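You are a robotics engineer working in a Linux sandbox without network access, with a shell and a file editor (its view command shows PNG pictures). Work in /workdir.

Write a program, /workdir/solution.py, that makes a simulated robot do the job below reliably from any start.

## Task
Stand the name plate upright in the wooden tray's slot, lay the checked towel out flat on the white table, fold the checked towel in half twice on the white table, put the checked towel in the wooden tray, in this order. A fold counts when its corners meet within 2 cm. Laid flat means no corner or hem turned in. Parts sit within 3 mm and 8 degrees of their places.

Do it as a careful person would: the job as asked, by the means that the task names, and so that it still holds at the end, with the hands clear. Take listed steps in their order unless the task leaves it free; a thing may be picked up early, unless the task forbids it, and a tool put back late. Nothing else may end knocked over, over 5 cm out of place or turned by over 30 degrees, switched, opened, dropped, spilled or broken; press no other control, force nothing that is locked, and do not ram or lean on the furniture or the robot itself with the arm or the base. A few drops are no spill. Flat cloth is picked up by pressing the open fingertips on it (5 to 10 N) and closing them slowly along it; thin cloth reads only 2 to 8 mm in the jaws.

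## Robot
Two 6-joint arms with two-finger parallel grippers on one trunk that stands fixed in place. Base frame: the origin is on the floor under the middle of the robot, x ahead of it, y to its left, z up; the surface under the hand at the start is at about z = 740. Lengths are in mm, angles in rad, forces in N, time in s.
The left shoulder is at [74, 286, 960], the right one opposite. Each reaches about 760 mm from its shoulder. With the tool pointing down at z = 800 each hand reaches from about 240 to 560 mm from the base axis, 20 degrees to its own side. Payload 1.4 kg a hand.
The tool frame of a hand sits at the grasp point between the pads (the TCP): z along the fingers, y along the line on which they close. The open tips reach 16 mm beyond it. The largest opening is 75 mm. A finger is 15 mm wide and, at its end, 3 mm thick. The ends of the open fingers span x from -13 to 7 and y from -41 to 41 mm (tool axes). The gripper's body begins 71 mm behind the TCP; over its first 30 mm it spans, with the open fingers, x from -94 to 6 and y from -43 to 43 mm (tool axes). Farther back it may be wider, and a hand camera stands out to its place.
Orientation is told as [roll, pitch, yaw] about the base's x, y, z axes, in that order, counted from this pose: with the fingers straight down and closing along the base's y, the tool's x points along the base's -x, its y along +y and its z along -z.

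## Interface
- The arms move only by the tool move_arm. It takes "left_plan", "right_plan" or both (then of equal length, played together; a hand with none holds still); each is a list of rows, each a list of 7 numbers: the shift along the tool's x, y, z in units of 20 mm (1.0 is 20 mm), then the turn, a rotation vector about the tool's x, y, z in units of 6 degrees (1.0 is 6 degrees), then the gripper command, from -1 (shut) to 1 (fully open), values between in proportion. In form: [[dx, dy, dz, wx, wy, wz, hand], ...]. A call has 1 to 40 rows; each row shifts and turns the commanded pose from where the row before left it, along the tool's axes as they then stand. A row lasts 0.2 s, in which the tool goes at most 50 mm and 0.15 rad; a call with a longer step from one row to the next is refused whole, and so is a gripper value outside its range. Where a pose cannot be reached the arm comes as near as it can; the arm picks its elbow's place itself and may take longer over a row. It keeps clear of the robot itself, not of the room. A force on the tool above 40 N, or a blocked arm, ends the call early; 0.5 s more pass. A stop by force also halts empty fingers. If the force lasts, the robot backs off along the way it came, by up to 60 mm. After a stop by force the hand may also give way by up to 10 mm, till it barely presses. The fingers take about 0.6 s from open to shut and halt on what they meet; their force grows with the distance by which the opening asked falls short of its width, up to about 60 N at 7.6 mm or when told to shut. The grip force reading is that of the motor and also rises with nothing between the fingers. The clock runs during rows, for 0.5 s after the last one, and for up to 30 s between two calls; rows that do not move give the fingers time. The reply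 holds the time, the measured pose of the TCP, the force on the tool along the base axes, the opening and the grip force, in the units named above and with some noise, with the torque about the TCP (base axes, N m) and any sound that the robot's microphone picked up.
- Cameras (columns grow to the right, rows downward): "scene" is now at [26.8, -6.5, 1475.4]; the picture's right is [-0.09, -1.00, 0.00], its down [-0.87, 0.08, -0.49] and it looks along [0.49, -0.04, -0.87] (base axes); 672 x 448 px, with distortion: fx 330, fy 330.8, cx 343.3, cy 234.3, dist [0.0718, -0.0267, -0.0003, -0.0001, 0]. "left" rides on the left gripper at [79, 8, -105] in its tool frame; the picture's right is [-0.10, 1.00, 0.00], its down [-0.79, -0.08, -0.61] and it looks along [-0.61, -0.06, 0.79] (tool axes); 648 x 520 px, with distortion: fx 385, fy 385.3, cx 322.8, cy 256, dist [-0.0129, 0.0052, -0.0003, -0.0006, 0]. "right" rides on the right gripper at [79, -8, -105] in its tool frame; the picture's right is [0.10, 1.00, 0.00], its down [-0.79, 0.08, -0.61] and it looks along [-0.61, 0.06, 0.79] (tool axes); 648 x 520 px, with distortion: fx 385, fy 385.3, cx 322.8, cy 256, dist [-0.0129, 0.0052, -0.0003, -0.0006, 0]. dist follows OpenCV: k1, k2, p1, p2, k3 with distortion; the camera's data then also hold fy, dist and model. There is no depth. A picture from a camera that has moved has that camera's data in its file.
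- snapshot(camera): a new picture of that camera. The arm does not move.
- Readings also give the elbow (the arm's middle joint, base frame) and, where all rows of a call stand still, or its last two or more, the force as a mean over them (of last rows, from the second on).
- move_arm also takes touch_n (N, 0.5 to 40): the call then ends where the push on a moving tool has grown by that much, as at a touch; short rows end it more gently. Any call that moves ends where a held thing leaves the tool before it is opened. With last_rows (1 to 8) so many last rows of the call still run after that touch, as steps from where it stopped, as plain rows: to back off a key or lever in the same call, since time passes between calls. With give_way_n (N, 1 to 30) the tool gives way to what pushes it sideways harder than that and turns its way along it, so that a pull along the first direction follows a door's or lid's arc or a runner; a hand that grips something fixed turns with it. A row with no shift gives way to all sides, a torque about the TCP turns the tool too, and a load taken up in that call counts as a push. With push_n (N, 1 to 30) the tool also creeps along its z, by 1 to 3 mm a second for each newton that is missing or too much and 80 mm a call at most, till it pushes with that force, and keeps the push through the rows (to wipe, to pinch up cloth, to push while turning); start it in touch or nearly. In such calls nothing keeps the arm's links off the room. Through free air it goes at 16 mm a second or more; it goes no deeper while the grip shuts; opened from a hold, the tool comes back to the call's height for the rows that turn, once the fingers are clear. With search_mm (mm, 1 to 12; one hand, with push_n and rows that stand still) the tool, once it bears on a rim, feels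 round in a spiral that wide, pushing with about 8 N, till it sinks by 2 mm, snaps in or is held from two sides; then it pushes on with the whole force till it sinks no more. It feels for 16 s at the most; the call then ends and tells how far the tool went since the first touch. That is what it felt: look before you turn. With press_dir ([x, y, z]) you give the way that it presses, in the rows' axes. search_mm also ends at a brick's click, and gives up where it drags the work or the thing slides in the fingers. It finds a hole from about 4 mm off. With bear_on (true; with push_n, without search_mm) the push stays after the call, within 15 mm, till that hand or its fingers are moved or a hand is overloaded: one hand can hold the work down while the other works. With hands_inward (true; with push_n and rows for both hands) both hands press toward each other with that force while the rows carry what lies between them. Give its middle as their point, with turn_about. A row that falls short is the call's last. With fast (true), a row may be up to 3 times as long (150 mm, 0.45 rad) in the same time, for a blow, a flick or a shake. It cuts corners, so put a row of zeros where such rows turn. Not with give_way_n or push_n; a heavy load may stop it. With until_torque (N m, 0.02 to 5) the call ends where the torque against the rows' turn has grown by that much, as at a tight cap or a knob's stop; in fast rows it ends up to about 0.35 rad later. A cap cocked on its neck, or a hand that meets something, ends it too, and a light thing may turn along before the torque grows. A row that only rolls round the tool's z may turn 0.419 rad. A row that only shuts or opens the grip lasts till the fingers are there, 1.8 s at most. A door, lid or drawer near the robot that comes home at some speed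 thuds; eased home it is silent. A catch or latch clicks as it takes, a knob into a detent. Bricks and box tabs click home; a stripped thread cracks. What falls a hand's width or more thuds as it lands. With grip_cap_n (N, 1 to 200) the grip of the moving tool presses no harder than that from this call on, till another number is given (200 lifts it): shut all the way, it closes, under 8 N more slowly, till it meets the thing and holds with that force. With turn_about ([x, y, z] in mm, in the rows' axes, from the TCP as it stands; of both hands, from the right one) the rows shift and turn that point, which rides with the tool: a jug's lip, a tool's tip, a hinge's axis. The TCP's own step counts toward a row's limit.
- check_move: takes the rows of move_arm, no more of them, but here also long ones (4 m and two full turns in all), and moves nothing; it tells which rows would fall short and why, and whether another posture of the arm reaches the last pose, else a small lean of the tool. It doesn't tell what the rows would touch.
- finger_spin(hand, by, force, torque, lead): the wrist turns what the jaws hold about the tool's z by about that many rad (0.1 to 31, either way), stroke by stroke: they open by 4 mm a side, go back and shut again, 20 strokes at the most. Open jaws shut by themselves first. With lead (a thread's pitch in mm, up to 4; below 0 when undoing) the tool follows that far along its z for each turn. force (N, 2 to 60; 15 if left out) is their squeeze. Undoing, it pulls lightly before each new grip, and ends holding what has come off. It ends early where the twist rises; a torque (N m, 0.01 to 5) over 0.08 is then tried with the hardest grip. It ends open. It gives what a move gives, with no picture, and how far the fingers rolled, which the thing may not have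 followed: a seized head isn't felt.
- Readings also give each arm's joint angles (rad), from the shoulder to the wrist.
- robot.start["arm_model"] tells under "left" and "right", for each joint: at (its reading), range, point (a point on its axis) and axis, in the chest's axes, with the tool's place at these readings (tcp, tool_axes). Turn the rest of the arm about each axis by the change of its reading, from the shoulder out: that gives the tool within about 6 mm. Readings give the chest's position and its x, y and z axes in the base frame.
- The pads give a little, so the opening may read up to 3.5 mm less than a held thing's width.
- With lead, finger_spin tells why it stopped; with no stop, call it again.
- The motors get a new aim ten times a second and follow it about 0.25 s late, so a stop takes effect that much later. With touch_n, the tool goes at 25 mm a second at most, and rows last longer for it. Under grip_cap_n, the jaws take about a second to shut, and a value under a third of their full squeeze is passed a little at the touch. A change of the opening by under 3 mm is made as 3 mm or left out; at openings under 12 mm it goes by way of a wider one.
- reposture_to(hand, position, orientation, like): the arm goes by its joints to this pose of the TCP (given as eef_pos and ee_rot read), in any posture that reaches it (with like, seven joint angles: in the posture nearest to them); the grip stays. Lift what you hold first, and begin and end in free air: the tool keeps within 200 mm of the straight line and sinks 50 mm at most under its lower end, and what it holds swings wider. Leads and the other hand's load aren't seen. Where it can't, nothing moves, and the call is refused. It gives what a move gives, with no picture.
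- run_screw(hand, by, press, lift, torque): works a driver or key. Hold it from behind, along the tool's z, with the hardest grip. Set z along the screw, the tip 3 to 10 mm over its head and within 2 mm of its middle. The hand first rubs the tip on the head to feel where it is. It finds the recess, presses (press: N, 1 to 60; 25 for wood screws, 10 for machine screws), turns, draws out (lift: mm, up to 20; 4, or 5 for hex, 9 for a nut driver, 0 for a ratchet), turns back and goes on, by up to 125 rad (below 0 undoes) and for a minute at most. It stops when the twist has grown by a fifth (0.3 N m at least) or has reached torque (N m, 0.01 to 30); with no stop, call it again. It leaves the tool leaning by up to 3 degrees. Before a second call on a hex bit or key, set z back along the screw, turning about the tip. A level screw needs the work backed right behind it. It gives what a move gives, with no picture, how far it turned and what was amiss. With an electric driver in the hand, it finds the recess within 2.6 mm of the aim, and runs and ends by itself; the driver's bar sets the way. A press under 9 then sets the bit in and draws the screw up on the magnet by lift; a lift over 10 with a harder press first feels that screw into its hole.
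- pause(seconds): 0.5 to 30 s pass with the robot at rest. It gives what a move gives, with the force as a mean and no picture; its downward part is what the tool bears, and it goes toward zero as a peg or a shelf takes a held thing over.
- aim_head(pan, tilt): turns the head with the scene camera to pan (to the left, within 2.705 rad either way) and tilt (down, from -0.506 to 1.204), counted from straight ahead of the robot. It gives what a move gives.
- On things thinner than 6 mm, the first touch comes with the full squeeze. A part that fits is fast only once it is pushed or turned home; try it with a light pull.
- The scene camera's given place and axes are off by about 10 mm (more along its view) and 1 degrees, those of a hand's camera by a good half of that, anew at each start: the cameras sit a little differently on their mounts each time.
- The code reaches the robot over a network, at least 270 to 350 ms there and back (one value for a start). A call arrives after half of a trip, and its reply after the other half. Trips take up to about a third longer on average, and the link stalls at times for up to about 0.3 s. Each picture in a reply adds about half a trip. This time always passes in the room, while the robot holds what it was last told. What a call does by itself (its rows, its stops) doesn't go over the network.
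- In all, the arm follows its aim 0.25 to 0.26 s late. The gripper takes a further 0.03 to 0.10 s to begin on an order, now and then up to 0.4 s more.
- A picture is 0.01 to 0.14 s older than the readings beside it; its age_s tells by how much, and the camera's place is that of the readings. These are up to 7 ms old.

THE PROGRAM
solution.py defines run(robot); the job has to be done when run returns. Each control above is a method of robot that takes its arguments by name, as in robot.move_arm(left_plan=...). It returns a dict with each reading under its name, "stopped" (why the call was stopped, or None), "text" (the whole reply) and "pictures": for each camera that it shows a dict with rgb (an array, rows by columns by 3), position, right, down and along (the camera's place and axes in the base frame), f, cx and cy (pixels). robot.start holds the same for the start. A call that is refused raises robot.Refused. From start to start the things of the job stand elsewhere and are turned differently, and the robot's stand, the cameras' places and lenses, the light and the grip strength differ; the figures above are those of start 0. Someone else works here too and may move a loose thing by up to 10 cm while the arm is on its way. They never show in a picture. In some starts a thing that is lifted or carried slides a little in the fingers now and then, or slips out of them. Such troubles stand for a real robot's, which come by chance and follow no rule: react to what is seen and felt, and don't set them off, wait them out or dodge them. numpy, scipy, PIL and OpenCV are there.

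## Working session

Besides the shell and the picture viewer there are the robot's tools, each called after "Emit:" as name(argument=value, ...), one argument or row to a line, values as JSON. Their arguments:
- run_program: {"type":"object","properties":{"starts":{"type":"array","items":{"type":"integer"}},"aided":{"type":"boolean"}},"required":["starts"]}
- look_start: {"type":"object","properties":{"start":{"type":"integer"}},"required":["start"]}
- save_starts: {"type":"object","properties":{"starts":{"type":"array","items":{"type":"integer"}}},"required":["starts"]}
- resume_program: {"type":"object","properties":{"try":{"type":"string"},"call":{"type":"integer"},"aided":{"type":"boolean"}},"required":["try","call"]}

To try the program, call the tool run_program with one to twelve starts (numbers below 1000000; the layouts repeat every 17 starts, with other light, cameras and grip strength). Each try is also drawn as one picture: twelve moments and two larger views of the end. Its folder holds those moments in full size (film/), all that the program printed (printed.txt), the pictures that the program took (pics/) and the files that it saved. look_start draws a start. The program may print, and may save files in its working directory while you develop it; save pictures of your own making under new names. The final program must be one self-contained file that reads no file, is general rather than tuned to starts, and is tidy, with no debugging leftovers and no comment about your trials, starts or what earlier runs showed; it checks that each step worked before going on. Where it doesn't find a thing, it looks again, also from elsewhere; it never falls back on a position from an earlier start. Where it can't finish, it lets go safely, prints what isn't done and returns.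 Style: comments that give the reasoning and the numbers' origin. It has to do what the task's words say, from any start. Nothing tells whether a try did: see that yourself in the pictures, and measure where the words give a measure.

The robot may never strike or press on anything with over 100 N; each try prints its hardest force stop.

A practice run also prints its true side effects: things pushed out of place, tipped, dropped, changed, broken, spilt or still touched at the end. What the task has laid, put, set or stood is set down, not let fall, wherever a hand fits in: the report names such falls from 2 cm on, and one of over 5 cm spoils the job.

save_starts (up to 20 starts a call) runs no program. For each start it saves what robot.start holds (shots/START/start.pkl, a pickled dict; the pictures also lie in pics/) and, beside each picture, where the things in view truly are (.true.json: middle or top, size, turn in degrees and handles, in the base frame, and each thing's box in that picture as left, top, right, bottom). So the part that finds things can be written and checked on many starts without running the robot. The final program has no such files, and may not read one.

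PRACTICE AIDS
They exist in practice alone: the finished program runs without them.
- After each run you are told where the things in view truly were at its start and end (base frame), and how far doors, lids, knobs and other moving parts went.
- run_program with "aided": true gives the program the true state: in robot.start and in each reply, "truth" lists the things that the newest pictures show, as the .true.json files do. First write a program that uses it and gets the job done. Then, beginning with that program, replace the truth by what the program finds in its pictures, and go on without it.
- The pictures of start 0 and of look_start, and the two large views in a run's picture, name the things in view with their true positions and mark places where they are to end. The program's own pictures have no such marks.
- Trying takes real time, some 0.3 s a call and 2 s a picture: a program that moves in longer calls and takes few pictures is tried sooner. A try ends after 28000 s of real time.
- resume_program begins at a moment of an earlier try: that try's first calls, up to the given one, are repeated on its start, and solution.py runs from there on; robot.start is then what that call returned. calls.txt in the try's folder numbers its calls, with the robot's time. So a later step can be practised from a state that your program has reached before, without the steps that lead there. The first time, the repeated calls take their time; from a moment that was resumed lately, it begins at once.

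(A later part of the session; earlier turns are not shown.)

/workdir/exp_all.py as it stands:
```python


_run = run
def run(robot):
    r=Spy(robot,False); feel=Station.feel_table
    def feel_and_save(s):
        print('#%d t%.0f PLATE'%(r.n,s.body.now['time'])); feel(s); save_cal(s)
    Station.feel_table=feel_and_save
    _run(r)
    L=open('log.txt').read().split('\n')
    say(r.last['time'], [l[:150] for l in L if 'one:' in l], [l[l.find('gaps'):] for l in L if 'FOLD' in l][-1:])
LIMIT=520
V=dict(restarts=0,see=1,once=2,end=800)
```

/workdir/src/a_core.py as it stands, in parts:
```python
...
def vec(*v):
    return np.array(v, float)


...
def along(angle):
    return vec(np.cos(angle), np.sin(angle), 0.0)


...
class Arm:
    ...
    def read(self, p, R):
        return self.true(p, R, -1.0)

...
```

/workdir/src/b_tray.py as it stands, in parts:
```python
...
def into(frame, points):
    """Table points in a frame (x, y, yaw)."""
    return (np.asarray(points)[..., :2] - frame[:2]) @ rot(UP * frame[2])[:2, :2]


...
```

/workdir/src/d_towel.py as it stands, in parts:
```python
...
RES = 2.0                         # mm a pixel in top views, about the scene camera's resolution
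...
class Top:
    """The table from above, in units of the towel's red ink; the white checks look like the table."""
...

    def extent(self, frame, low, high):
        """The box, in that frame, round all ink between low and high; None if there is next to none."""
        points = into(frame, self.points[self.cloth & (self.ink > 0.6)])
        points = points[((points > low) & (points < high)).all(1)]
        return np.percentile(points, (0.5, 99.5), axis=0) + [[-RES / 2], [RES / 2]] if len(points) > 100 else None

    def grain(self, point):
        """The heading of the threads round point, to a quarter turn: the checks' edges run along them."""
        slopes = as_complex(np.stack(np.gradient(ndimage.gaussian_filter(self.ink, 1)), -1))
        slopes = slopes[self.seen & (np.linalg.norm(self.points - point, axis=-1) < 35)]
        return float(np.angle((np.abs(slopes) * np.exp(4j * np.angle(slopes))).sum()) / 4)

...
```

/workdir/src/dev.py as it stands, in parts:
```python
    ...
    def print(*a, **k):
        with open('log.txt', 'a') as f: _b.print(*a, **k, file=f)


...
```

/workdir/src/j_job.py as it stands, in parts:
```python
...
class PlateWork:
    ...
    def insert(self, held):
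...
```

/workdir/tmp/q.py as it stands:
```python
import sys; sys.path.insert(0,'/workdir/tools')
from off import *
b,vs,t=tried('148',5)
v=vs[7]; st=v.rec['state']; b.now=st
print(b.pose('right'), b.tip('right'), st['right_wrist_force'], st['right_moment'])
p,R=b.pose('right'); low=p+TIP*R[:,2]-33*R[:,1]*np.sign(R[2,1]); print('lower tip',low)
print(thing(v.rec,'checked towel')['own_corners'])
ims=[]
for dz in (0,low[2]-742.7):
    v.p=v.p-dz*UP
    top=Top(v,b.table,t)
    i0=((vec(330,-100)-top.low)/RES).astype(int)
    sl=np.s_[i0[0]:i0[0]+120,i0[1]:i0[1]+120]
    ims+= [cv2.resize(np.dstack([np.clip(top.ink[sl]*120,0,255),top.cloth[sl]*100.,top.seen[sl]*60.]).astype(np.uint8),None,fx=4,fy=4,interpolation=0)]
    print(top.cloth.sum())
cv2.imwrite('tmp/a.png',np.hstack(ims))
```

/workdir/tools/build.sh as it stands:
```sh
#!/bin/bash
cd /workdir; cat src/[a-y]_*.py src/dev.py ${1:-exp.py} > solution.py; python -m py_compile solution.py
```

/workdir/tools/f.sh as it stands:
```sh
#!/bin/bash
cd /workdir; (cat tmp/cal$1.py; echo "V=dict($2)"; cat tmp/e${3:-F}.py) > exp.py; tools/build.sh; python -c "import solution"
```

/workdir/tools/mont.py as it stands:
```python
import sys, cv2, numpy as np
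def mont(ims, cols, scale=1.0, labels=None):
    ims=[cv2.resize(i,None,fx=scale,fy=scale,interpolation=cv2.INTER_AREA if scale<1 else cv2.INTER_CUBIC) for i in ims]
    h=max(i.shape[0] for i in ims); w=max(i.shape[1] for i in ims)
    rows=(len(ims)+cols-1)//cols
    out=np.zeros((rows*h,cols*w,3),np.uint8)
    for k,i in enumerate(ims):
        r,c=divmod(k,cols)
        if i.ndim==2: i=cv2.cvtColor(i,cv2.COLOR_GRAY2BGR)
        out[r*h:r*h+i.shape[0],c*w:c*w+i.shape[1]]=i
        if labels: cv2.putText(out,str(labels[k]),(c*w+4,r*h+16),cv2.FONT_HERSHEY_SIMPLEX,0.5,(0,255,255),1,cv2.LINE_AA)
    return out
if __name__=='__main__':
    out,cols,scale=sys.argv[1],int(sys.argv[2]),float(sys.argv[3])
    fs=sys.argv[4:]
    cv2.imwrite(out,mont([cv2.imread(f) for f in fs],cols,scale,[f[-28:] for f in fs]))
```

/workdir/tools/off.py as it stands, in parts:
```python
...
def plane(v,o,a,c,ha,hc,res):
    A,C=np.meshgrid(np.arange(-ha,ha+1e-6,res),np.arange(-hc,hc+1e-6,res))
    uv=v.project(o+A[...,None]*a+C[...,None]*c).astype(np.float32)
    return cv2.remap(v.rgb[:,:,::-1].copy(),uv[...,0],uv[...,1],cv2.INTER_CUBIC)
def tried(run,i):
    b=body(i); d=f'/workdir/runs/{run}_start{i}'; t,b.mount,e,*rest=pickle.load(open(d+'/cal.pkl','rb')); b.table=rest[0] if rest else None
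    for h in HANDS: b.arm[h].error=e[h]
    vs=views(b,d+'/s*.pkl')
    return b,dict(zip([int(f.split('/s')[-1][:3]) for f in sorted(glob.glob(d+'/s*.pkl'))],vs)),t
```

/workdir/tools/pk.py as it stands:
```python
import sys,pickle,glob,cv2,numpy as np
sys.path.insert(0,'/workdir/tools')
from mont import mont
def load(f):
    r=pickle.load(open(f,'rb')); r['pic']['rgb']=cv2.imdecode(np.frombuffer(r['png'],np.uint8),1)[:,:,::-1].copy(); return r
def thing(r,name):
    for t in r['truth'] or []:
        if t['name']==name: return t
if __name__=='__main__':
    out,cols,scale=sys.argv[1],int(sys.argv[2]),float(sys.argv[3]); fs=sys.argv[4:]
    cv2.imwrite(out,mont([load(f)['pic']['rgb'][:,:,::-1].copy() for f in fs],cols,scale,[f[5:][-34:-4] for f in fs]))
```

View /workdir/tmp/a.png

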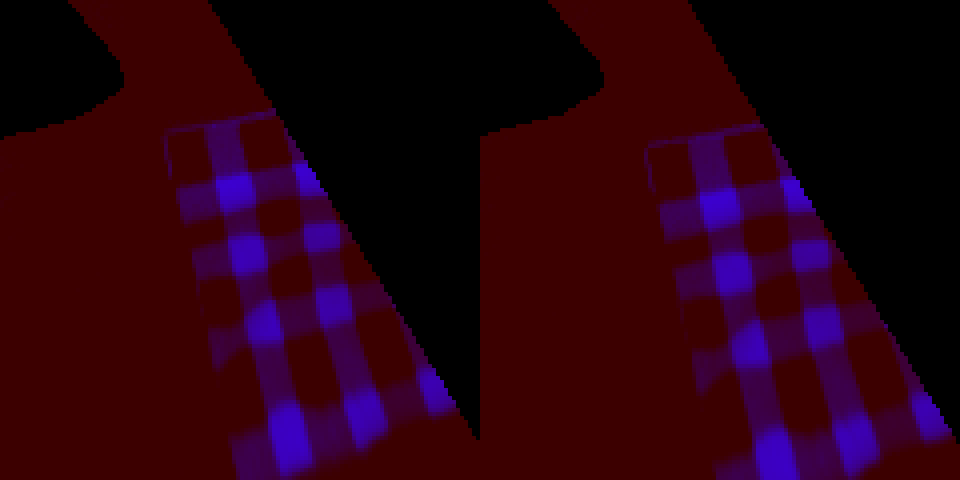

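```bash
cd /workdir && python - <<'EOF'
s=open('src/d_towel.py').read()
a=s[s.index('    def extent(self'):s.index('    def grain(')]
b='''    def extent(self, frame, low, high):
        """The box, in that frame, round all ink between low and high; None if there is next to none. At a
        grazing angle the cloth looks paler, so the threshold goes by the deepest red in view."""
        inked = self.ink > np.clip(0.3 * self.ink.max(), 0.35, 0.6)
        points = into(frame, self.points[ndimage.binary_opening(inked, np.ones((3, 3)))])
        points = points[((points > low) & (points < high)).all(1)]
        return np.percentile(points, (0.5, 99.5), axis=0) + [[-RES / 2], [RES / 2]] if len(points) > 100 else None

'''
open('src/d_towel.py','w').write(s.replace(a,b))
EOF
cat >> tmp/q.py <<'EOF'
print(top.ink.max(), np.percentile(top.ink[top.seen],(50,80,90,95,99)))
sl=top.ink[i0[0]:i0[0]+120,i0[1]:i0[1]+120]; np.set_printoptions(precision=2); print(sl[40:70:3,38:75:2])
fr=vec(396,-22,np.radians(103)); print(top.extent(fr,(-38,-60),(60,38)))
print(Top(vs[4],b.table,t).extent(fr,(-38,-60),(60,38)))
EOF
python tmp/q.py | tail -20
```

```text
       [ 0. ,  0.9, -0.4]])) [387.9 -40.7 768.9] [-2.9, -2.4, 6.3] [0.0, 0.01, 0.03]
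lower tip [375.7 -48.5 739.3]
[[399.0, -22.0, 741.0], [392.0, -21.0, 742.0], [295.0, 403.0, 744.0], [299.0, 398.0, 741.0]]
0
0
1.7323308 [0.  0.  0.1 0.5 1.4]
[[0.   0.   0.11 0.   0.   0.   0.03 0.19 0.69 0.66 0.68 0.74 0.06 0.   0.   0.   0.   0.   0.58]
 [0.   0.   0.5  0.   0.   0.   0.   0.   0.77 0.74 0.7  0.74 0.48 0.   0.   0.   0.   0.   0.1 ]
 [0.   0.   0.39 0.   0.   0.   0.   0.   0.6  0.76 0.78 0.84 0.97 0.21 0.41 0.47 0.6  0.58 0.66]
 [0.   0.   0.   0.   0.11 0.06 0.2  0.37 0.89 1.67 1.73 1.72 1.68 1.09 0.7  0.63 0.6  0.6  0.57]
 [0.   0.   0.   0.19 0.71 0.71 0.74 0.74 0.74 1.67 1.65 1.62 1.58 1.45 0.56 0.57 0.45 0.46 0.42]
 [0.   0.   0.   0.   0.69 0.71 0.64 0.66 0.57 1.31 1.43 1.28 1.18 0.98 0.1  0.   0.   0.   0.  ]
 [0.   0.   0.   0.   0.49 0.49 0.45 0.45 0.3  0.22 0.5  0.54 0.48 0.48 0.   0.   0.   0.   0.  ]
 [0.   0.   0.   0.   0.02 0.   0.   0.   0.   0.   0.55 0.51 0.61 0.58 0.15 0.   0.   0.   0.  ]
 [0.   0.   0.   0.   0.   0.   0.   0.   0.05 0.18 1.1  1.28 1.42 1.48 1.33 0.45 0.37 0.37 0.36]
 [0.   0.   0.   0.   0.   0.23 0.41 0.49 0.55 0.57 1.02 1.51 1.51 1.5  1.51 0.54 0.47 0.38 0.34]]
[[  1.58 -57.33]
 [ 60.17  -7.66]]
[[ -1.22 -60.43]
 [ 60.77   1.81]]
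```

```bash
cd /workdir && sed -i 's/inked = self.ink > np.clip(0.3 \* self.ink.max(), 0.35, 0.6)/inked = self.ink > max(self.ink.max() \/ 4, 0.35)/' src/d_towel.py && tools/f.sh 57_5 "see=1,restarts=0,once=1,folds=1,toward=103,creased=True,shift=(-4,-2)"
```

```text
(no output)
```

Emit:
resume_program(
  try="142_start5",
  call=172,
  aided=true,
)

```text
start 5: the program ran to its end; ended at 588 s after 92 calls; force stops 0; side effects: none; picture: runs/149_start5/film.png
truly, at the start (base frame, mm): name plate middle [238.0, -357.0, 768.0], turned -58.0 degrees; checked towel middle [447.0, 238.0, 759.0], its own corners [[408.0, 245.0, 741.0], [339.0, 164.0, 770.0], [445.0, 144.0, 741.0], [608.0, 287.0, 741.0]], 30% lying open; white table top [480.0, -55.0, 740.0], turned -90.0 degrees; linen tray top [470.0, -420.0, 746.0], turned -90.0 degrees; wooden tray middle [461.0, -420.0, 755.0], turned -90.0 degrees
truly, at the end (base frame, mm): name plate middle [238.0, -357.0, 768.0], turned -58.0 degrees; checked towel middle [459.0, -433.0, 751.0], its own corners [[548.0, -358.0, 753.0], [546.0, -346.0, 751.0], [555.0, -340.0, 751.0], [553.0, -340.0, 747.0]], 26% lying open; white table top [480.0, -55.0, 740.0], turned -90.0 degrees; linen tray top [470.0, -420.0, 746.0], turned -90.0 degrees; wooden tray middle [461.0, -420.0, 755.0], turned -90.0 degrees
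OLD [394. -24.] 103.0 [ 29. -41. 421. 27.] faces true 1,-15,19 4,-10,24 438,1,3 432,-1,0 z [1, 3, 24, 6] 24 gaps [7, 7, 431, 434, 437, 428]
  hold [29.1 29.5] [ 39. 140.4]
  miss [-8.  0.1 0. ]
  miss [-2.3 -1.1 0. ]
#31 edge 7.0 [ 3.2 -9.4 0.7] [ 5.4 -26.4 24.5]
  w [5.5, 2.7] False
  w [5.5, 2.7] False
  lower [91.5 68. ] [90. 70.]
  w [5.5, 2.7] False
#36 t465 FOLD [337. 165.] 99.0 [-33. -42. 55. 27.] before true -5,-21,28 -13,-13,30 3,-2,3 -1,-3,0 z [1, 3, 5, 0] 30 gaps [11, 5, 33, 33, 32, 34]
  MISS [-2.7 -9.3] 91.72113926330161
  w [5.5, 2.7] False
#39 t468 FOLD [328. 167.] 99.0 [-23. -42. 55. 27.] low true 4,-21,27 -2,-14,29 9,-2,3 3,-4,0 z [1, 3, 10, 1] 29 gaps [10, 6, 32, 30, 30, 31]
#44 t476 FOLD [328. 167.] 99.0 [-22. -42.  0. 27.] flap true 5,-21,27 -2,-13,29 9,-1,3 4,-4,0 z [1, 3, 9, 1] 29 gaps [11, 5, 32, 30, 31, 31]
#46 t481 FOLD [328. 167.] 99.0 [-22. -41.  0. 27.] stroked true 5,-21,27 -2,-13,29 9,-1,3 4,-3,0 z [1, 3, 9, 0] 29 gaps [11, 5, 32, 30, 31, 31]
#49 t486 FOLD [328. 167.] 99.0 [-55.  1.  0. 148.] off true 4,-11,6 0,-3,4 9,0,3 4,-2,0 z [1, 3, 7, 0] 19 gaps [9, 6, 11, 10, 12, 6]
#51 t491 FOLD [ 470. -422.] -0.0 [0. 0.] stowed? true -133,594,6 -140,588,4 -145,597,3 -142,592,0 z [1, 3, 7, 0] 19 gaps [9, 6, 11, 10, 12, 6]
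#51 t491 FOLD [427. 83.] 98.0 [218. 159.] packet2 true 100,76,6 95,83,4 104,87,3 99,85,0 z [1, 3, 7, 0] 19 gaps [9, 6, 11, 10, 12, 6]
 settle l 9 1.8
#59 t512 FOLD [ 470. -421.] -0.0 [0. 0.] stowed? true 30,558,6 26,580,4 34,585,3 30,582,0 z [3, 11, 0, 1] 20 gaps [22, 5, 24, 9, 27, 6]
#59 t512 FOLD [418. 71.] 0.0 [224. 176.] packet2 true 85,65,6 81,87,4 89,92,3 85,89,0 z [3, 11, 0, 1] 20 gaps [22, 5, 24, 9, 27, 6]
#63 t519 FOLD [418. 71.] 0.0 [ 3. 35.] side true 85,65,6 81,87,4 89,92,3 85,89,0 z [3, 11, 0, 1] 20 gaps [22, 5, 24, 9, 27, 6]
  felt -1.4080596356723847
  miss [-3.2 1.1 0. ]
  miss [-0.2 -0.6 0. ]
#76 edge 5.1 [ 0.7 -2.8 -2. ] [ 6.9 -13.7 12.3]
#79 t554 FOLD [418. 71.] 0.0 [ 33. -24. 51. 749.] under2 true 73,66,6 64,86,4 72,91,3 68,88,0 z [3, 53, 91, 1] 103 gaps [22, 5, 23, 9, 25, 6]
#85 t569 FOLD [418. 71.] 0.0 [ 27. -43. 292. 35.] faces2 true 74,72,6 67,88,4 75,94,3 70,91,0 z [3, 4, 2, 2] 46 gaps [17, 6, 20, 10, 22, 5]
#87 t574 FOLD [ 470. -421.] -0.0 [ 14. 197. 292. 35.] rim true 66,290,4 60,307,4 69,312,3 65,310,0 z [3, 1, 42, 20] 95 gaps [18, 5, 20, 10, 22, 7]
#92 t587 FOLD [ 470. -421.] -0.0 [6244.  0.] stowed? true 77,63,12 75,75,10 84,81,10 82,81,6 z [10, 9, 20, 6] 26 gaps [12, 4, 19, 10, 19, 10]
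```

```bash
cd /workdir; for s in 1 3 6 8 9 12 14 15 16; do echo == $s; grep -h "packet2\|stowed? true [0-9]*,[0-9-]\{1,3\},[0-9]* [0-9]*,[0-9-]\{1,2\}," runs/147_start$s/log.txt | cut -c1-190; done; head -20 runs/149_start5/log.txt | cut -c1-200; cat > tmp/q.py <<'EOF'
import sys; sys.path.insert(0,'/workdir/tools')
from off import *
b,vs,t=tried('149',5)
ims=[]
for n,c,a in ((51,(427,83),98),(59,(418,71),0)):
    v=vs[n]; ims.append(plane(v,vec(*c,742),along(np.radians(a)),-along(np.radians(a+90)),150,130,0.5))
print(list(vs))
row2=[cv2.resize(vs[n].rgb[:,:,::-1],(601,482)) for n in (61,63)]
cv2.imwrite('tmp/a.png',np.vstack([np.hstack(ims),np.hstack(row2)]))
EOF
python tmp/q.py
```

```text
== 1
#242 t509 FOLD [430.  89.] 104.0 [213. 172.] packet2 true 99,66,8 98,74,2 107,65,3 104,62,0 z [1, 3, 1, 11] 18 gaps [9, 5, 10, 12, 9, 13]
#250 t530 FOLD [428.  91.] 42.0 [213. 172.] packet2 true 108,70,8 107,76,2 115,69,3 112,66,0 z [3, 2, 11, 1] 18 gaps [8, 5, 10, 11, 8, 11]
#257 t548 FOLD [422.  80.] 17.0 [214. 172.] packet2 true 110,72,8 108,79,2 118,72,3 115,69,0 z [3, 2, 11, 1] 17 gaps [9, 5, 10, 11, 9, 12]
#263 t564 FOLD [426.  69.] -0.0 [215. 171.] packet2 true 109,74,8 107,81,2 116,73,3 113,70,0 z [3, 1, 11, 1] 17 gaps [9, 5, 9, 12, 8, 12]
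#295 t634 FOLD [ 560. -410.] -0.0 [6056.    0.] stowed? true 105,55,13 111,53,8 118,45,9 115,46,6 z [7, 6, 6, 9] 22 gaps [8, 4, 15, 10, 16, 8]
== 3
#257 t538 FOLD [441.  86.] 105.0 [217. 165.] packet2 true 98,65,4 86,75,8 113,73,3 107,69,0 z [0, 3, 7, 10] 24 gaps [15, 7, 10, 26, 16, 23]
#264 t558 FOLD [403.  80.] 35.0 [218. 165.] packet2 true 98,76,4 86,85,8 112,83,4 106,79,0 z [4, 6, 10, 0] 24 gaps [15, 7, 10, 25, 15, 22]
#271 t574 FOLD [404.  63.] 3.0 [220. 168.] packet2 true 91,85,8 86,88,8 110,84,4 105,82,0 z [4, 7, 10, 0] 24 gaps [5, 7, 17, 25, 20, 22]
#299 t639 FOLD [ 410. -422.] -1.0 [7100. 1560.] stowed? true 111,60,17 112,61,15 -31,267,3 -31,262,0 z [3, 10, 8, 2] 40 gaps [2, 5, 248, 252, 252, 248]
#299 t639 FOLD [ 421. -254.] -22.0 [166. 142.] packet2 true 135,-62,17 135,-60,15 -74,77,3 -72,73,0 z [3, 10, 8, 2] 40 gaps [2, 5, 248, 252, 252, 248]
== 6
#281 t617 FOLD [430.  59.] 96.0 [214. 181.] packet2 true 108,84,0 107,76,13 106,65,0 107,73,2 z [12, 0, 11, 14] 17 gaps [15, 8, 11, 17, 19, 11]
#287 t635 FOLD [428.  72.] 12.0 [216. 176.] packet2 true 104,82,0 103,74,13 101,64,0 103,72,2 z [0, 11, 14, 12] 16 gaps [15, 8, 10, 16, 18, 11]
#293 t651 FOLD [411.  65.] -1.0 [215. 175.] packet2 true 104,81,0 103,73,13 103,63,0 104,70,2 z [10, 14, 11, 0] 17 gaps [15, 7, 11, 16, 18, 11]
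#324 t719 FOLD [ 468. -369.] -0.0 [6720.    0.] stowed? true 106,62,9 99,61,19 102,54,6 104,54,8 z [15, 6, 6, 9] 22 gaps [12, 2, 8, 15, 9, 13]
== 8
#243 t522 FOLD [429.  76.] 110.0 [222. 195.] packet2 true 92,92,3 99,94,0 113,61,3 108,58,0 z [1, 0, 15, 14] 21 gaps [8, 6, 37, 36, 38, 37]
== 9
#240 t508 FOLD [439.  82.] 104.0 [215. 161.] packet2 true 106,71,7 101,80,3 113,79,3 110,76,0 z [0, 3, 1, 2] 20 gaps [11, 4, 9, 12, 11, 10]
#248 t528 FOLD [402.  74.] 32.0 [218. 161.] packet2 true 102,77,7 98,85,3 109,84,3 107,82,0 z [3, 2, 3, 0] 19 gaps [10, 4, 9, 11, 10, 9]
#256 t546 FOLD [404.  68.] 11.0 [218. 162.] packet2 true 101,78,7 96,86,4 107,85,3 105,83,0 z [3, 3, 2, 0] 19 gaps [9, 4, 9, 11, 10, 10]
#263 t563 FOLD [404.  66.] 4.0 [219. 162.] packet2 true 99,77,7 95,85,4 106,84,3 104,83,0 z [3, 2, 2, 0] 19 gaps [9, 4, 10, 11, 10, 10]
#295 t633 FOLD [ 517. -378.] -1.0 [6320. 1352.] stowed? true 91,85,8 97,85,6 -63,260,3 -62,259,0 z [0, 3, 22, 6] 34 gaps [6, 3, 231, 237, 233, 235]
#295 t633 FOLD [ 515. -213.] -18.0 [172. 135.] packet2 true 114,-46,8 120,-44,6 -86,72,3 -84,71,0 z [0, 3, 22, 6] 34 gaps [6, 3, 231, 237, 233, 235]
== 12
#244 t523 FOLD [433.  69.] 100.0 [214. 166.] packet2 true 105,73,8 99,83,3 106,80,4 105,76,0 z [0, 4, 8, 8] 21 gaps [13, 5, 8, 8, 8, 10]
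#250 t542 FOLD [427.  69.] 3.0 [211. 166.] packet2 true 103,76,7 96,85,3 104,82,3 103,78,0 z [3, 7, 8, 0] 21 gaps [12, 5, 7, 8, 7, 10]
#256 t558 FOLD [410.  61.] -1.0 [211. 165.] packet2 true 103,76,7 99,85,3 106,81,3 105,77,0 z [3, 7, 8, 0] 20 gaps [10, 5, 7, 8, 7, 10]
#286 t624 FOLD [ 466. -370.] -0.0 [7184.    0.] stowed? true 94,70,13 97,71,9 102,68,9 101,69,6 z [9, 9, 6, 6] 22 gaps [5, 3, 9, 5, 9, 5]
== 14
#246 t518 FOLD [459.  70.] 101.0 [217. 170.] packet2 true 115,58,5 110,78,4 112,84,3 109,82,0 z [0, 3, 12, 7] 21 gaps [20, 5, 25, 7, 26, 6]
#253 t538 FOLD [435.  76.] 22.0 [214. 163.] packet2 true 108,72,6 105,87,4 105,96,3 101,94,0 z [3, 11, 7, 0] 21 gaps [15, 5, 24, 8, 24, 8]
#260 t554 FOLD [429.  66.] 3.0 [214. 163.] packet2 true 105,72,6 101,87,4 102,95,3 97,94,0 z [3, 11, 6, 0] 21 gaps [15, 5, 23, 8, 23, 8]
#291 t623 FOLD [ 562. -329.] -1.0 [6048.    0.] stowed? true 94,81,13 99,85,10 97,92,9 94,92,6 z [9, 8, 7, 7] 21 gaps [6, 4, 13, 8, 12, 10]
== 15
#243 t524 FOLD [445.  75.] 107.0 [213. 157.] packet2 true 109,65,6 104,79,4 110,81,3 108,77,0 z [0, 3, 6, 4] 20 gaps [14, 5, 13, 6, 16, 5]
#251 t545 FOLD [406.  80.] 38.0 [210. 157.] packet2 true 107,72,6 103,83,4 109,85,3 106,81,0 z [3, 7, 4, 0] 19 gaps [12, 5, 11, 6, 13, 5]
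#258 t562 FOLD [405.  67.] 6.0 [209. 159.] packet2 true 104,73,6 100,84,4 106,86,3 104,82,0 z [3, 7, 3, 0] 19 gaps [12, 5, 10, 6, 13, 6]
#264 t578 FOLD [404.  64.] 0.0 [211. 159.] packet2 true 103,73,6 100,84,4 106,86,3 104,82,0 z [3, 6, 3, 0] 19 gaps [11, 5, 10, 6, 13, 6]
#296 t649 FOLD [ 467. -324.] -0.0 [6356.    0.] stowed? true 100,65,11 101,69,10 106,72,8 104,73,6 z [8, 11, 6, 10] 23 gaps [4, 3, 10, 6, 9, 6]
== 16
#2 t393 FOLD [428. 212.] 103.0 [435. 165.] packet1 true -221,80,0 -218,86,1 216,86,3 210,83,0 z [0, 3, 1, 13] 13 gaps [7, 7, 431, 434, 437, 429]
   end [-2.7 -2.4] [ 3.3  9.  -3.4]
   miss [-0.5 -1.6 -0. ]
   level l -0.01
#11 edge 6.6 [ 3.7 -2.5 -1.2] [  6.6 -15.3  18.9]
#14 t423 FOLD [394. -24.] 103.0 [ 88. -58.  59. 659.] under true 30,-34,54 27,-30,64 438,1,3 432,-1,0 z [1, 3, 64, 54] 75 gaps [11, 7, 407, 417, 413, 411]
#19 t430 FOLD [394. -24.] 103.0 [ 86. -57. 421. 659.] lying true 3,-18,23 4,-11,29 438,1,3 432,-1,0 z [1, 3, 29, 4] 29 gaps [9, 7, 430, 434, 436, 429]
#21 t433 FOLD [394. -24.] 103.0 [ 36. -53. 421. 659.] slid true 0,-16,15 2,-10,17 438,1,3 432,-1,0 z [1, 3, 17, 4] 18 gaps [6, 7, 432, 436, 438, 430]
#23 t437 FOLD [394. -24.] 103.0 [ 29. -41. 421.  27.] faces true 1,-15,19 4,-10,24 438,1,3 432,-1,0 z [1, 3, 24, 6] 24 gaps [7, 7, 431, 434, 437, 428]
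   hold [29.1 29.5] [ 39.  140.4]
   miss [-8.   0.1  0. ]
   miss [-2.3 -1.1  0. ]
   level l 0.20
   level l -0.32
#31 edge 7.0 [ 3.2 -9.4  0.7] [  5.4 -26.4  24.5]
   w [5.5, 2.7] False
   w [5.5, 2.7] False
   lower [91.5 68. ] [90. 70.]
   w [5.5, 2.7] False
#36 t465 FOLD [337. 165.] 99.0 [-33. -42.  55.  27.] before true -5,-21,28 -13,-13,30 3,-2,3 -1,-3,0 z [1, 3, 5, 0] 30 gaps [11, 5, 33, 33, 32, 34]
[2, 4, 7, 14, 19, 21, 23, 24, 34, 36, 37, 39, 44, 46, 49, 51, 59, 61, 63, 68, 79, 85, 87, 92]
```

View /workdir/tmp/a.png

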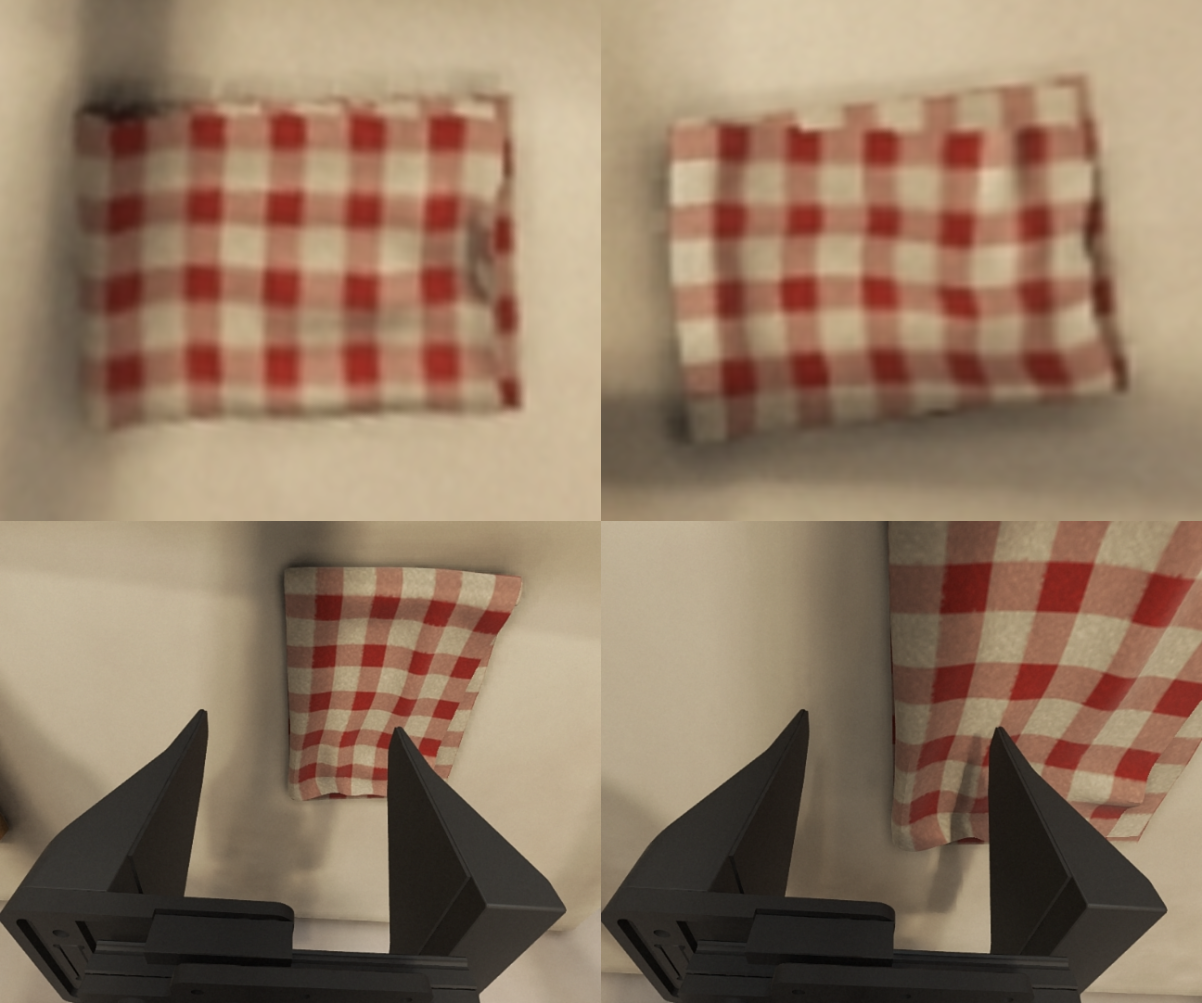

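```bash
cd /workdir && sed -n '/#51 t491 FOLD \[427/,/#59/p' runs/149_start5/log.txt | cut -c1-100; for s in 1 3 6 9 12 14 15; do echo == $s; awk '/packet2/{c++} c==1' runs/147_start$s/log.txt | grep -v FOLD | cut -c1-100; done; sed -n '/^22[3-9]\|^23[0-1]/p' runs/149_start5/calls.txt; ls runs/149_start5/film
```

```text
#51 t491 FOLD [427.  83.] 98.0 [218. 159.] packet2 true 100,76,6 95,83,4 104,87,3 99,85,0 z [1, 3, 7
  settle l 9 1.8
   level l -0.12
   level l -0.02
#59 t512 FOLD [ 470. -421.] -0.0 [0. 0.] stowed? true 30,558,6 26,580,4 34,585,3 30,582,0 z [3, 11, 
== 1
   level l -0.26
   level l -0.14
   level l -0.03
== 3
   level l -0.14
   level l 0.01
== 6
   level l -0.06
== 9
   level l -0.17
   level l -0.08
   level l 0.01
== 12
   level l -0.01
== 14
   level l -0.17
   level l -0.07
== 15
   level l -0.14
   level l -0.12
   level l -0.01
223 491.7 s snapshot
224 496.3 s move_arm
225 497.4 s reposture_to
226 499.8 s move_arm
227 501.0 s move_arm
228 505.7 s move_arm
229 507.5 s move_arm
230 511.8 s move_arm
231 512.1 s snapshot
00_391s.png
01_391s.png
02_416s.png
03_439s.png
04_458s.png
05_466s.png
06_491s.png
07_492s.png
08_512s.png
09_539s.png
10_587s.png
11_588s.png
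```

```bash
cd /workdir && tools/build.sh exp_all.py && cp -r src old/src_150
```

```text
(no output)
```

Emit:
run_program(
  starts=[34,36,37,38,56,41,42,43,44,45,47,50],
  aided=true,
)

```text
start 34: the program ran to its end; ended at 629 s after 295 calls; force stops 0; side effects: none; picture: runs/150_start34/film.png
truly, at the start (base frame, mm): name plate middle [210.0, -448.0, 768.0], turned -102.0 degrees; checked towel middle [447.0, 238.0, 759.0], its own corners [[408.0, 245.0, 741.0], [339.0, 164.0, 770.0], [445.0, 144.0, 741.0], [608.0, 287.0, 741.0]], 30% lying open; white table top [480.0, -55.0, 740.0], turned -90.0 degrees; linen tray top [470.0, -420.0, 746.0], turned -90.0 degrees; wooden tray middle [461.0, -420.0, 755.0], turned -90.0 degrees
truly, at the end (base frame, mm): name plate middle [317.0, -419.0, 774.0], turned -90.0 degrees; checked towel middle [451.0, -424.0, 751.0], its own corners [[542.0, -341.0, 754.0], [543.0, -341.0, 750.0], [555.0, -345.0, 750.0], [552.0, -344.0, 747.0]], 25% lying open; white table top [480.0, -55.0, 740.0], turned -90.0 degrees; linen tray top [470.0, -420.0, 746.0], turned -90.0 degrees; wooden tray middle [461.0, -420.0, 755.0], turned -90.0 degrees
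628.4 ['Done: the name plate stands in the slot, and the towel lies in the tray, folded twice.'] ['gaps [4, 4, 12, 12, 14, 9]']

start 36: the program ran to its end; ended at 559 s after 256 calls; force stops 0; side effects: none; picture: runs/150_start36/film.png
truly, at the start (base frame, mm): name plate middle [257.0, -493.0, 768.0], turned -78.0 degrees; checked towel middle [447.0, 238.0, 759.0], its own corners [[408.0, 245.0, 741.0], [339.0, 164.0, 770.0], [445.0, 144.0, 741.0], [608.0, 287.0, 741.0]], 30% lying open; white table top [480.0, -55.0, 740.0], turned -90.0 degrees; linen tray top [470.0, -420.0, 746.0], turned -90.0 degrees; wooden tray middle [461.0, -420.0, 755.0], turned -90.0 degrees
truly, at the end (base frame, mm): name plate middle [316.0, -419.0, 774.0], turned -90.0 degrees; checked towel middle [403.0, 72.0, 744.0], its own corners [[488.0, 145.0, 750.0], [471.0, 175.0, 747.0], [471.0, 191.0, 744.0], [466.0, 186.0, 741.0]], 27% lying open; white table top [480.0, -55.0, 740.0], turned -90.0 degrees; linen tray top [470.0, -420.0, 746.0], turned -90.0 degrees; wooden tray middle [461.0, -420.0, 755.0], turned -90.0 degrees
558.0 ["Not done: lay the towel out flat, fold it once, fold it again, put it in the tray (Trouble('the towel is not folded twice'))."] ['gaps [34, 7, 47, 16, 49, 13]']

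start 37: the program ran to its end; ended at 641 s after 290 calls; force stops 0; side effects: none; picture: runs/150_start37/film.png
truly, at the start (base frame, mm): name plate middle [210.0, -361.0, 768.0], turned -75.0 degrees; checked towel middle [397.0, 238.0, 759.0], its own corners [[358.0, 245.0, 741.0], [289.0, 164.0, 770.0], [395.0, 144.0, 741.0], [558.0, 287.0, 741.0]], 30% lying open; white table top [430.0, -55.0, 740.0], turned -90.0 degrees; linen tray top [420.0, -420.0, 746.0], turned -90.0 degrees; wooden tray middle [411.0, -420.0, 755.0], turned -90.0 degrees
truly, at the end (base frame, mm): name plate middle [266.0, -421.0, 774.0], turned -90.0 degrees; checked towel middle [414.0, -426.0, 750.0], its own corners [[512.0, -357.0, 757.0], [513.0, -356.0, 756.0], [527.0, -354.0, 751.0], [523.0, -355.0, 747.0]], 26% lying open; white table top [430.0, -55.0, 740.0], turned -90.0 degrees; linen tray top [420.0, -420.0, 746.0], turned -90.0 degrees; wooden tray middle [411.0, -420.0, 755.0], turned -90.0 degrees
640.6 ['Done: the name plate stands in the slot, and the towel lies in the tray, folded twice.'] ['gaps [1, 5, 15, 15, 16, 13]']

start 38: the program ran to its end; ended at 494 s after 238 calls; force stops 0; side effects: none; picture: runs/150_start38/film.png
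truly, at the start (base frame, mm): name plate middle [249.0, -356.0, 768.0], turned -122.0 degrees; checked towel middle [447.0, 388.0, 759.0], its own corners [[408.0, 395.0, 741.0], [339.0, 314.0, 770.0], [445.0, 294.0, 741.0], [608.0, 437.0, 741.0]], 30% lying open; white table top [480.0, 95.0, 740.0], turned -90.0 degrees; linen tray top [470.0, -270.0, 746.0], turned -90.0 degrees; wooden tray middle [461.0, -270.0, 755.0], turned -90.0 degrees
truly, at the end (base frame, mm): name plate middle [328.0, -261.0, 774.0], turned -92.0 degrees; checked towel middle [390.0, 155.0, 749.0], its own corners [[354.0, 39.0, 767.0], [370.0, 63.0, 769.0], [329.0, 332.0, 744.0], [332.0, 329.0, 741.0]], 33% lying open; white table top [480.0, 95.0, 740.0], turned -90.0 degrees; linen tray top [482.0, -266.0, 746.0], turned -92.0 degrees; wooden tray middle [473.0, -266.0, 755.0], turned -92.0 degrees
493.3 ["Not done: lay the towel out flat, fold it once, fold it again, put it in the tray (Trouble('the towel is not folded twice'))."] ['gaps [28, 5, 291, 273, 294, 270]']

start 56: the program ran to its end; ended at 658 s after 297 calls; force stops 0; side effects: none; picture: runs/150_start56/film.png
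truly, at the start (base frame, mm): name plate middle [238.0, -357.0, 768.0], turned -58.0 degrees; checked towel middle [447.0, 238.0, 759.0], its own corners [[408.0, 245.0, 741.0], [339.0, 164.0, 770.0], [445.0, 144.0, 741.0], [608.0, 287.0, 741.0]], 30% lying open; white table top [480.0, -55.0, 740.0], turned -90.0 degrees; linen tray top [470.0, -420.0, 746.0], turned -90.0 degrees; wooden tray middle [461.0, -420.0, 755.0], turned -90.0 degrees
truly, at the end (base frame, mm): name plate middle [316.0, -420.0, 774.0], turned -90.0 degrees; checked towel middle [467.0, -427.0, 752.0], its own corners [[566.0, -361.0, 753.0], [565.0, -358.0, 751.0], [578.0, -355.0, 751.0], [573.0, -355.0, 747.0]], 25% lying open; white table top [480.0, -55.0, 740.0], turned -90.0 degrees; linen tray top [470.0, -420.0, 746.0], turned -90.0 degrees; wooden tray middle [461.0, -420.0, 755.0], turned -90.0 degrees
657.5 ['Done: the name plate stands in the slot, and the towel lies in the tray, folded twice.'] ['gaps [3, 6, 11, 13, 13, 9]']

start 41: the program ran to its end; ended at 682 s after 320 calls; force stops 0; side effects: none; picture: runs/150_start41/film.png
truly, at the start (base frame, mm): name plate middle [358.0, -180.0, 768.0], turned -115.0 degrees; checked towel middle [547.0, 388.0, 759.0], its own corners [[508.0, 395.0, 741.0], [439.0, 314.0, 770.0], [545.0, 294.0, 741.0], [708.0, 437.0, 741.0]], 30% lying open; white table top [580.0, 95.0, 740.0], turned -90.0 degrees; linen tray top [570.0, -270.0, 746.0], turned -90.0 degrees; wooden tray middle [561.0, -270.0, 755.0], turned -90.0 degrees
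truly, at the end (base frame, mm): name plate middle [408.0, -232.0, 774.0], turned -95.0 degrees; checked towel middle [544.0, -249.0, 755.0], its own corners [[655.0, -179.0, 753.0], [643.0, -192.0, 752.0], [629.0, -179.0, 749.0], [625.0, -180.0, 747.0]], 23% lying open; white table top [580.0, 95.0, 740.0], turned -90.0 degrees; linen tray top [562.0, -245.0, 746.0], turned -95.0 degrees
681.4 ['Done: the name plate stands in the slot, and the towel lies in the tray, folded twice.'] ['gaps [17, 4, 30, 19, 26, 22]']

start 42: the program ran to its end; ended at 578 s after 267 calls; force stops 1, the hardest at 40 N; side effects: none; picture: runs/150_start42/film.png
truly, at the start (base frame, mm): name plate middle [329.0, -442.0, 768.0], turned -107.0 degrees; checked towel middle [497.0, 188.0, 759.0], its own corners [[458.0, 195.0, 741.0], [389.0, 114.0, 770.0], [495.0, 94.0, 741.0], [658.0, 237.0, 741.0]], 30% lying open; white table top [530.0, -105.0, 740.0], turned -90.0 degrees; linen tray top [520.0, -470.0, 746.0], turned -90.0 degrees; wooden tray middle [511.0, -470.0, 755.0], turned -90.0 degrees
truly, at the end (base frame, mm): name plate middle [367.0, -470.0, 774.0], turned -90.0 degrees; checked towel middle [440.0, 166.0, 743.0], its own corners [[445.0, -59.0, 741.0], [444.0, -57.0, 743.0], [312.0, 351.0, 744.0], [316.0, 350.0, 741.0]], 48% lying open; white table top [530.0, -105.0, 740.0], turned -90.0 degrees; linen tray top [520.0, -470.0, 746.0], turned -90.0 degrees; wooden tray middle [511.0, -470.0, 755.0], turned -90.0 degrees
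577.4 ["Not done: fold it again, put it in the tray (Trouble('the towel is not folded twice'))."] ['gaps [5, 4, 430, 430, 433, 428]']

start 43: the program ran to its end; ended at 629 s after 292 calls; force stops 0; side effects: none; picture: runs/150_start43/film.png
truly, at the start (base frame, mm): name plate middle [276.0, -302.0, 768.0], turned -74.0 degrees; checked towel middle [497.0, 288.0, 759.0], its own corners [[458.0, 295.0, 741.0], [389.0, 214.0, 770.0], [495.0, 194.0, 741.0], [658.0, 337.0, 741.0]], 30% lying open; white table top [530.0, -5.0, 740.0], turned -90.0 degrees; linen tray top [520.0, -370.0, 746.0], turned -90.0 degrees; wooden tray middle [511.0, -370.0, 755.0], turned -90.0 degrees
truly, at the end (base frame, mm): name plate middle [366.0, -370.0, 774.0], turned -90.0 degrees; checked towel middle [508.0, -378.0, 750.0], its own corners [[608.0, -309.0, 755.0], [613.0, -308.0, 752.0], [616.0, -305.0, 750.0], [613.0, -305.0, 747.0]], 26% lying open; white table top [530.0, -5.0, 740.0], turned -90.0 degrees; linen tray top [520.0, -370.0, 746.0], turned -90.0 degrees; wooden tray middle [511.0, -370.0, 755.0], turned -90.0 degrees
627.9 ['Done: the name plate stands in the slot, and the towel lies in the tray, folded twice.'] ['gaps [5, 4, 10, 4, 10, 5]']

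start 44: the program ran to its end; ended at 533 s after 233 calls; force stops 0; side effects: linen towel is still touched; picture: runs/150_start44/film.png
truly, at the start (base frame, mm): name plate middle [228.0, -358.0, 768.0], turned -73.0 degrees; checked towel middle [397.0, 388.0, 759.0], its own corners [[358.0, 395.0, 741.0], [289.0, 314.0, 770.0], [395.0, 294.0, 741.0], [558.0, 437.0, 741.0]], 30% lying open; white table top [430.0, 95.0, 740.0], turned -90.0 degrees; linen tray top [420.0, -270.0, 746.0], turned -90.0 degrees; wooden tray middle [411.0, -270.0, 755.0], turned -90.0 degrees
truly, at the end (base frame, mm): name plate middle [266.0, -269.0, 774.0], turned -90.0 degrees; checked towel middle [338.0, 416.0, 798.0], its own corners [[466.0, 303.0, 743.0], [435.0, 331.0, 769.0], [242.0, 512.0, 948.0], [313.0, 505.0, 753.0]], 22% lying open; white table top [430.0, 95.0, 740.0], turned -90.0 degrees; linen tray top [420.0, -270.0, 746.0], turned -90.0 degrees; wooden tray middle [411.0, -270.0, 755.0], turned -90.0 degrees
532.8 ["Not done: lay the towel out flat, fold it once, fold it again, put it in the tray (Trouble('time'))."] []

start 45: the program ran to its end; ended at 525 s after 251 calls; force stops 0; side effects: none; picture: runs/150_start45/film.png
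truly, at the start (base frame, mm): name plate middle [181.0, -220.0, 768.0], turned -94.0 degrees; checked towel middle [397.0, 388.0, 759.0], its own corners [[358.0, 395.0, 741.0], [289.0, 314.0, 770.0], [395.0, 294.0, 741.0], [558.0, 437.0, 741.0]], 30% lying open; white table top [430.0, 95.0, 740.0], turned -90.0 degrees; linen tray top [420.0, -270.0, 746.0], turned -90.0 degrees; wooden tray middle [411.0, -270.0, 755.0], turned -90.0 degrees
truly, at the end (base frame, mm): name plate middle [275.0, -261.0, 774.0], turned -92.0 degrees; checked towel middle [349.0, 154.0, 747.0], its own corners [[411.0, 69.0, 742.0], [417.0, 94.0, 741.0], [373.0, 358.0, 744.0], [373.0, 356.0, 741.0]], 37% lying open; white table top [430.0, 95.0, 740.0], turned -90.0 degrees; linen tray top [429.0, -265.0, 746.0], turned -92.0 degrees; wooden tray middle [420.0, -265.0, 755.0], turned -92.0 degrees
523.9 ["Not done: lay the towel out flat, fold it once, fold it again, put it in the tray (Trouble('the towel is not folded twice'))."] ['gaps [25, 3, 289, 267, 291, 265]']

start 47: the program ran to its end; ended at 617 s after 295 calls; force stops 0; side effects: none; picture: runs/150_start47/film.png
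truly, at the start (base frame, mm): name plate middle [269.0, -336.0, 768.0], turned -80.0 degrees; checked towel middle [447.0, 388.0, 759.0], its own corners [[408.0, 395.0, 741.0], [339.0, 314.0, 770.0], [445.0, 294.0, 741.0], [608.0, 437.0, 741.0]], 30% lying open; white table top [480.0, 95.0, 740.0], turned -90.0 degrees; linen tray top [470.0, -270.0, 746.0], turned -90.0 degrees; wooden tray middle [461.0, -270.0, 755.0], turned -90.0 degrees
truly, at the end (base frame, mm): name plate middle [328.0, -261.0, 774.0], turned -91.0 degrees; checked towel middle [471.0, -270.0, 754.0], its own corners [[568.0, -202.0, 754.0], [572.0, -202.0, 751.0], [578.0, -203.0, 750.0], [574.0, -203.0, 747.0]], 23% lying open; white table top [480.0, 95.0, 740.0], turned -90.0 degrees; linen tray top [481.0, -266.0, 746.0], turned -92.0 degrees; wooden tray middle [472.0, -265.0, 755.0], turned -92.0 degrees
616.0 ['Done: the name plate stands in the slot, and the towel lies in the tray, folded twice.'] ['gaps [5, 5, 9, 6, 10, 4]']

start 50: the program ran to its end; ended at 623 s after 284 calls; force stops 0; side effects: none; picture: runs/150_start50/film.png
truly, at the start (base frame, mm): name plate middle [251.0, -455.0, 768.0], turned -66.0 degrees; checked towel middle [447.0, 238.0, 759.0], its own corners [[408.0, 245.0, 741.0], [339.0, 164.0, 770.0], [445.0, 144.0, 741.0], [608.0, 287.0, 741.0]], 30% lying open; white table top [480.0, -55.0, 740.0], turned -90.0 degrees; linen tray top [470.0, -420.0, 746.0], turned -90.0 degrees; wooden tray middle [461.0, -420.0, 755.0], turned -90.0 degrees
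truly, at the end (base frame, mm): name plate middle [316.0, -419.0, 774.0], turned -90.0 degrees; checked towel middle [454.0, -437.0, 751.0], its own corners [[544.0, -359.0, 753.0], [550.0, -359.0, 751.0], [553.0, -352.0, 750.0], [549.0, -352.0, 747.0]], 25% lying open; white table top [480.0, -55.0, 740.0], turned -90.0 degrees; linen tray top [470.0, -420.0, 746.0], turned -90.0 degrees; wooden tray middle [461.0, -420.0, 755.0], turned -90.0 degrees
622.5 ['Done: the name plate stands in the slot, and the towel lies in the tray, folded twice.'] ['gaps [6, 5, 10, 7, 11, 8]']
```

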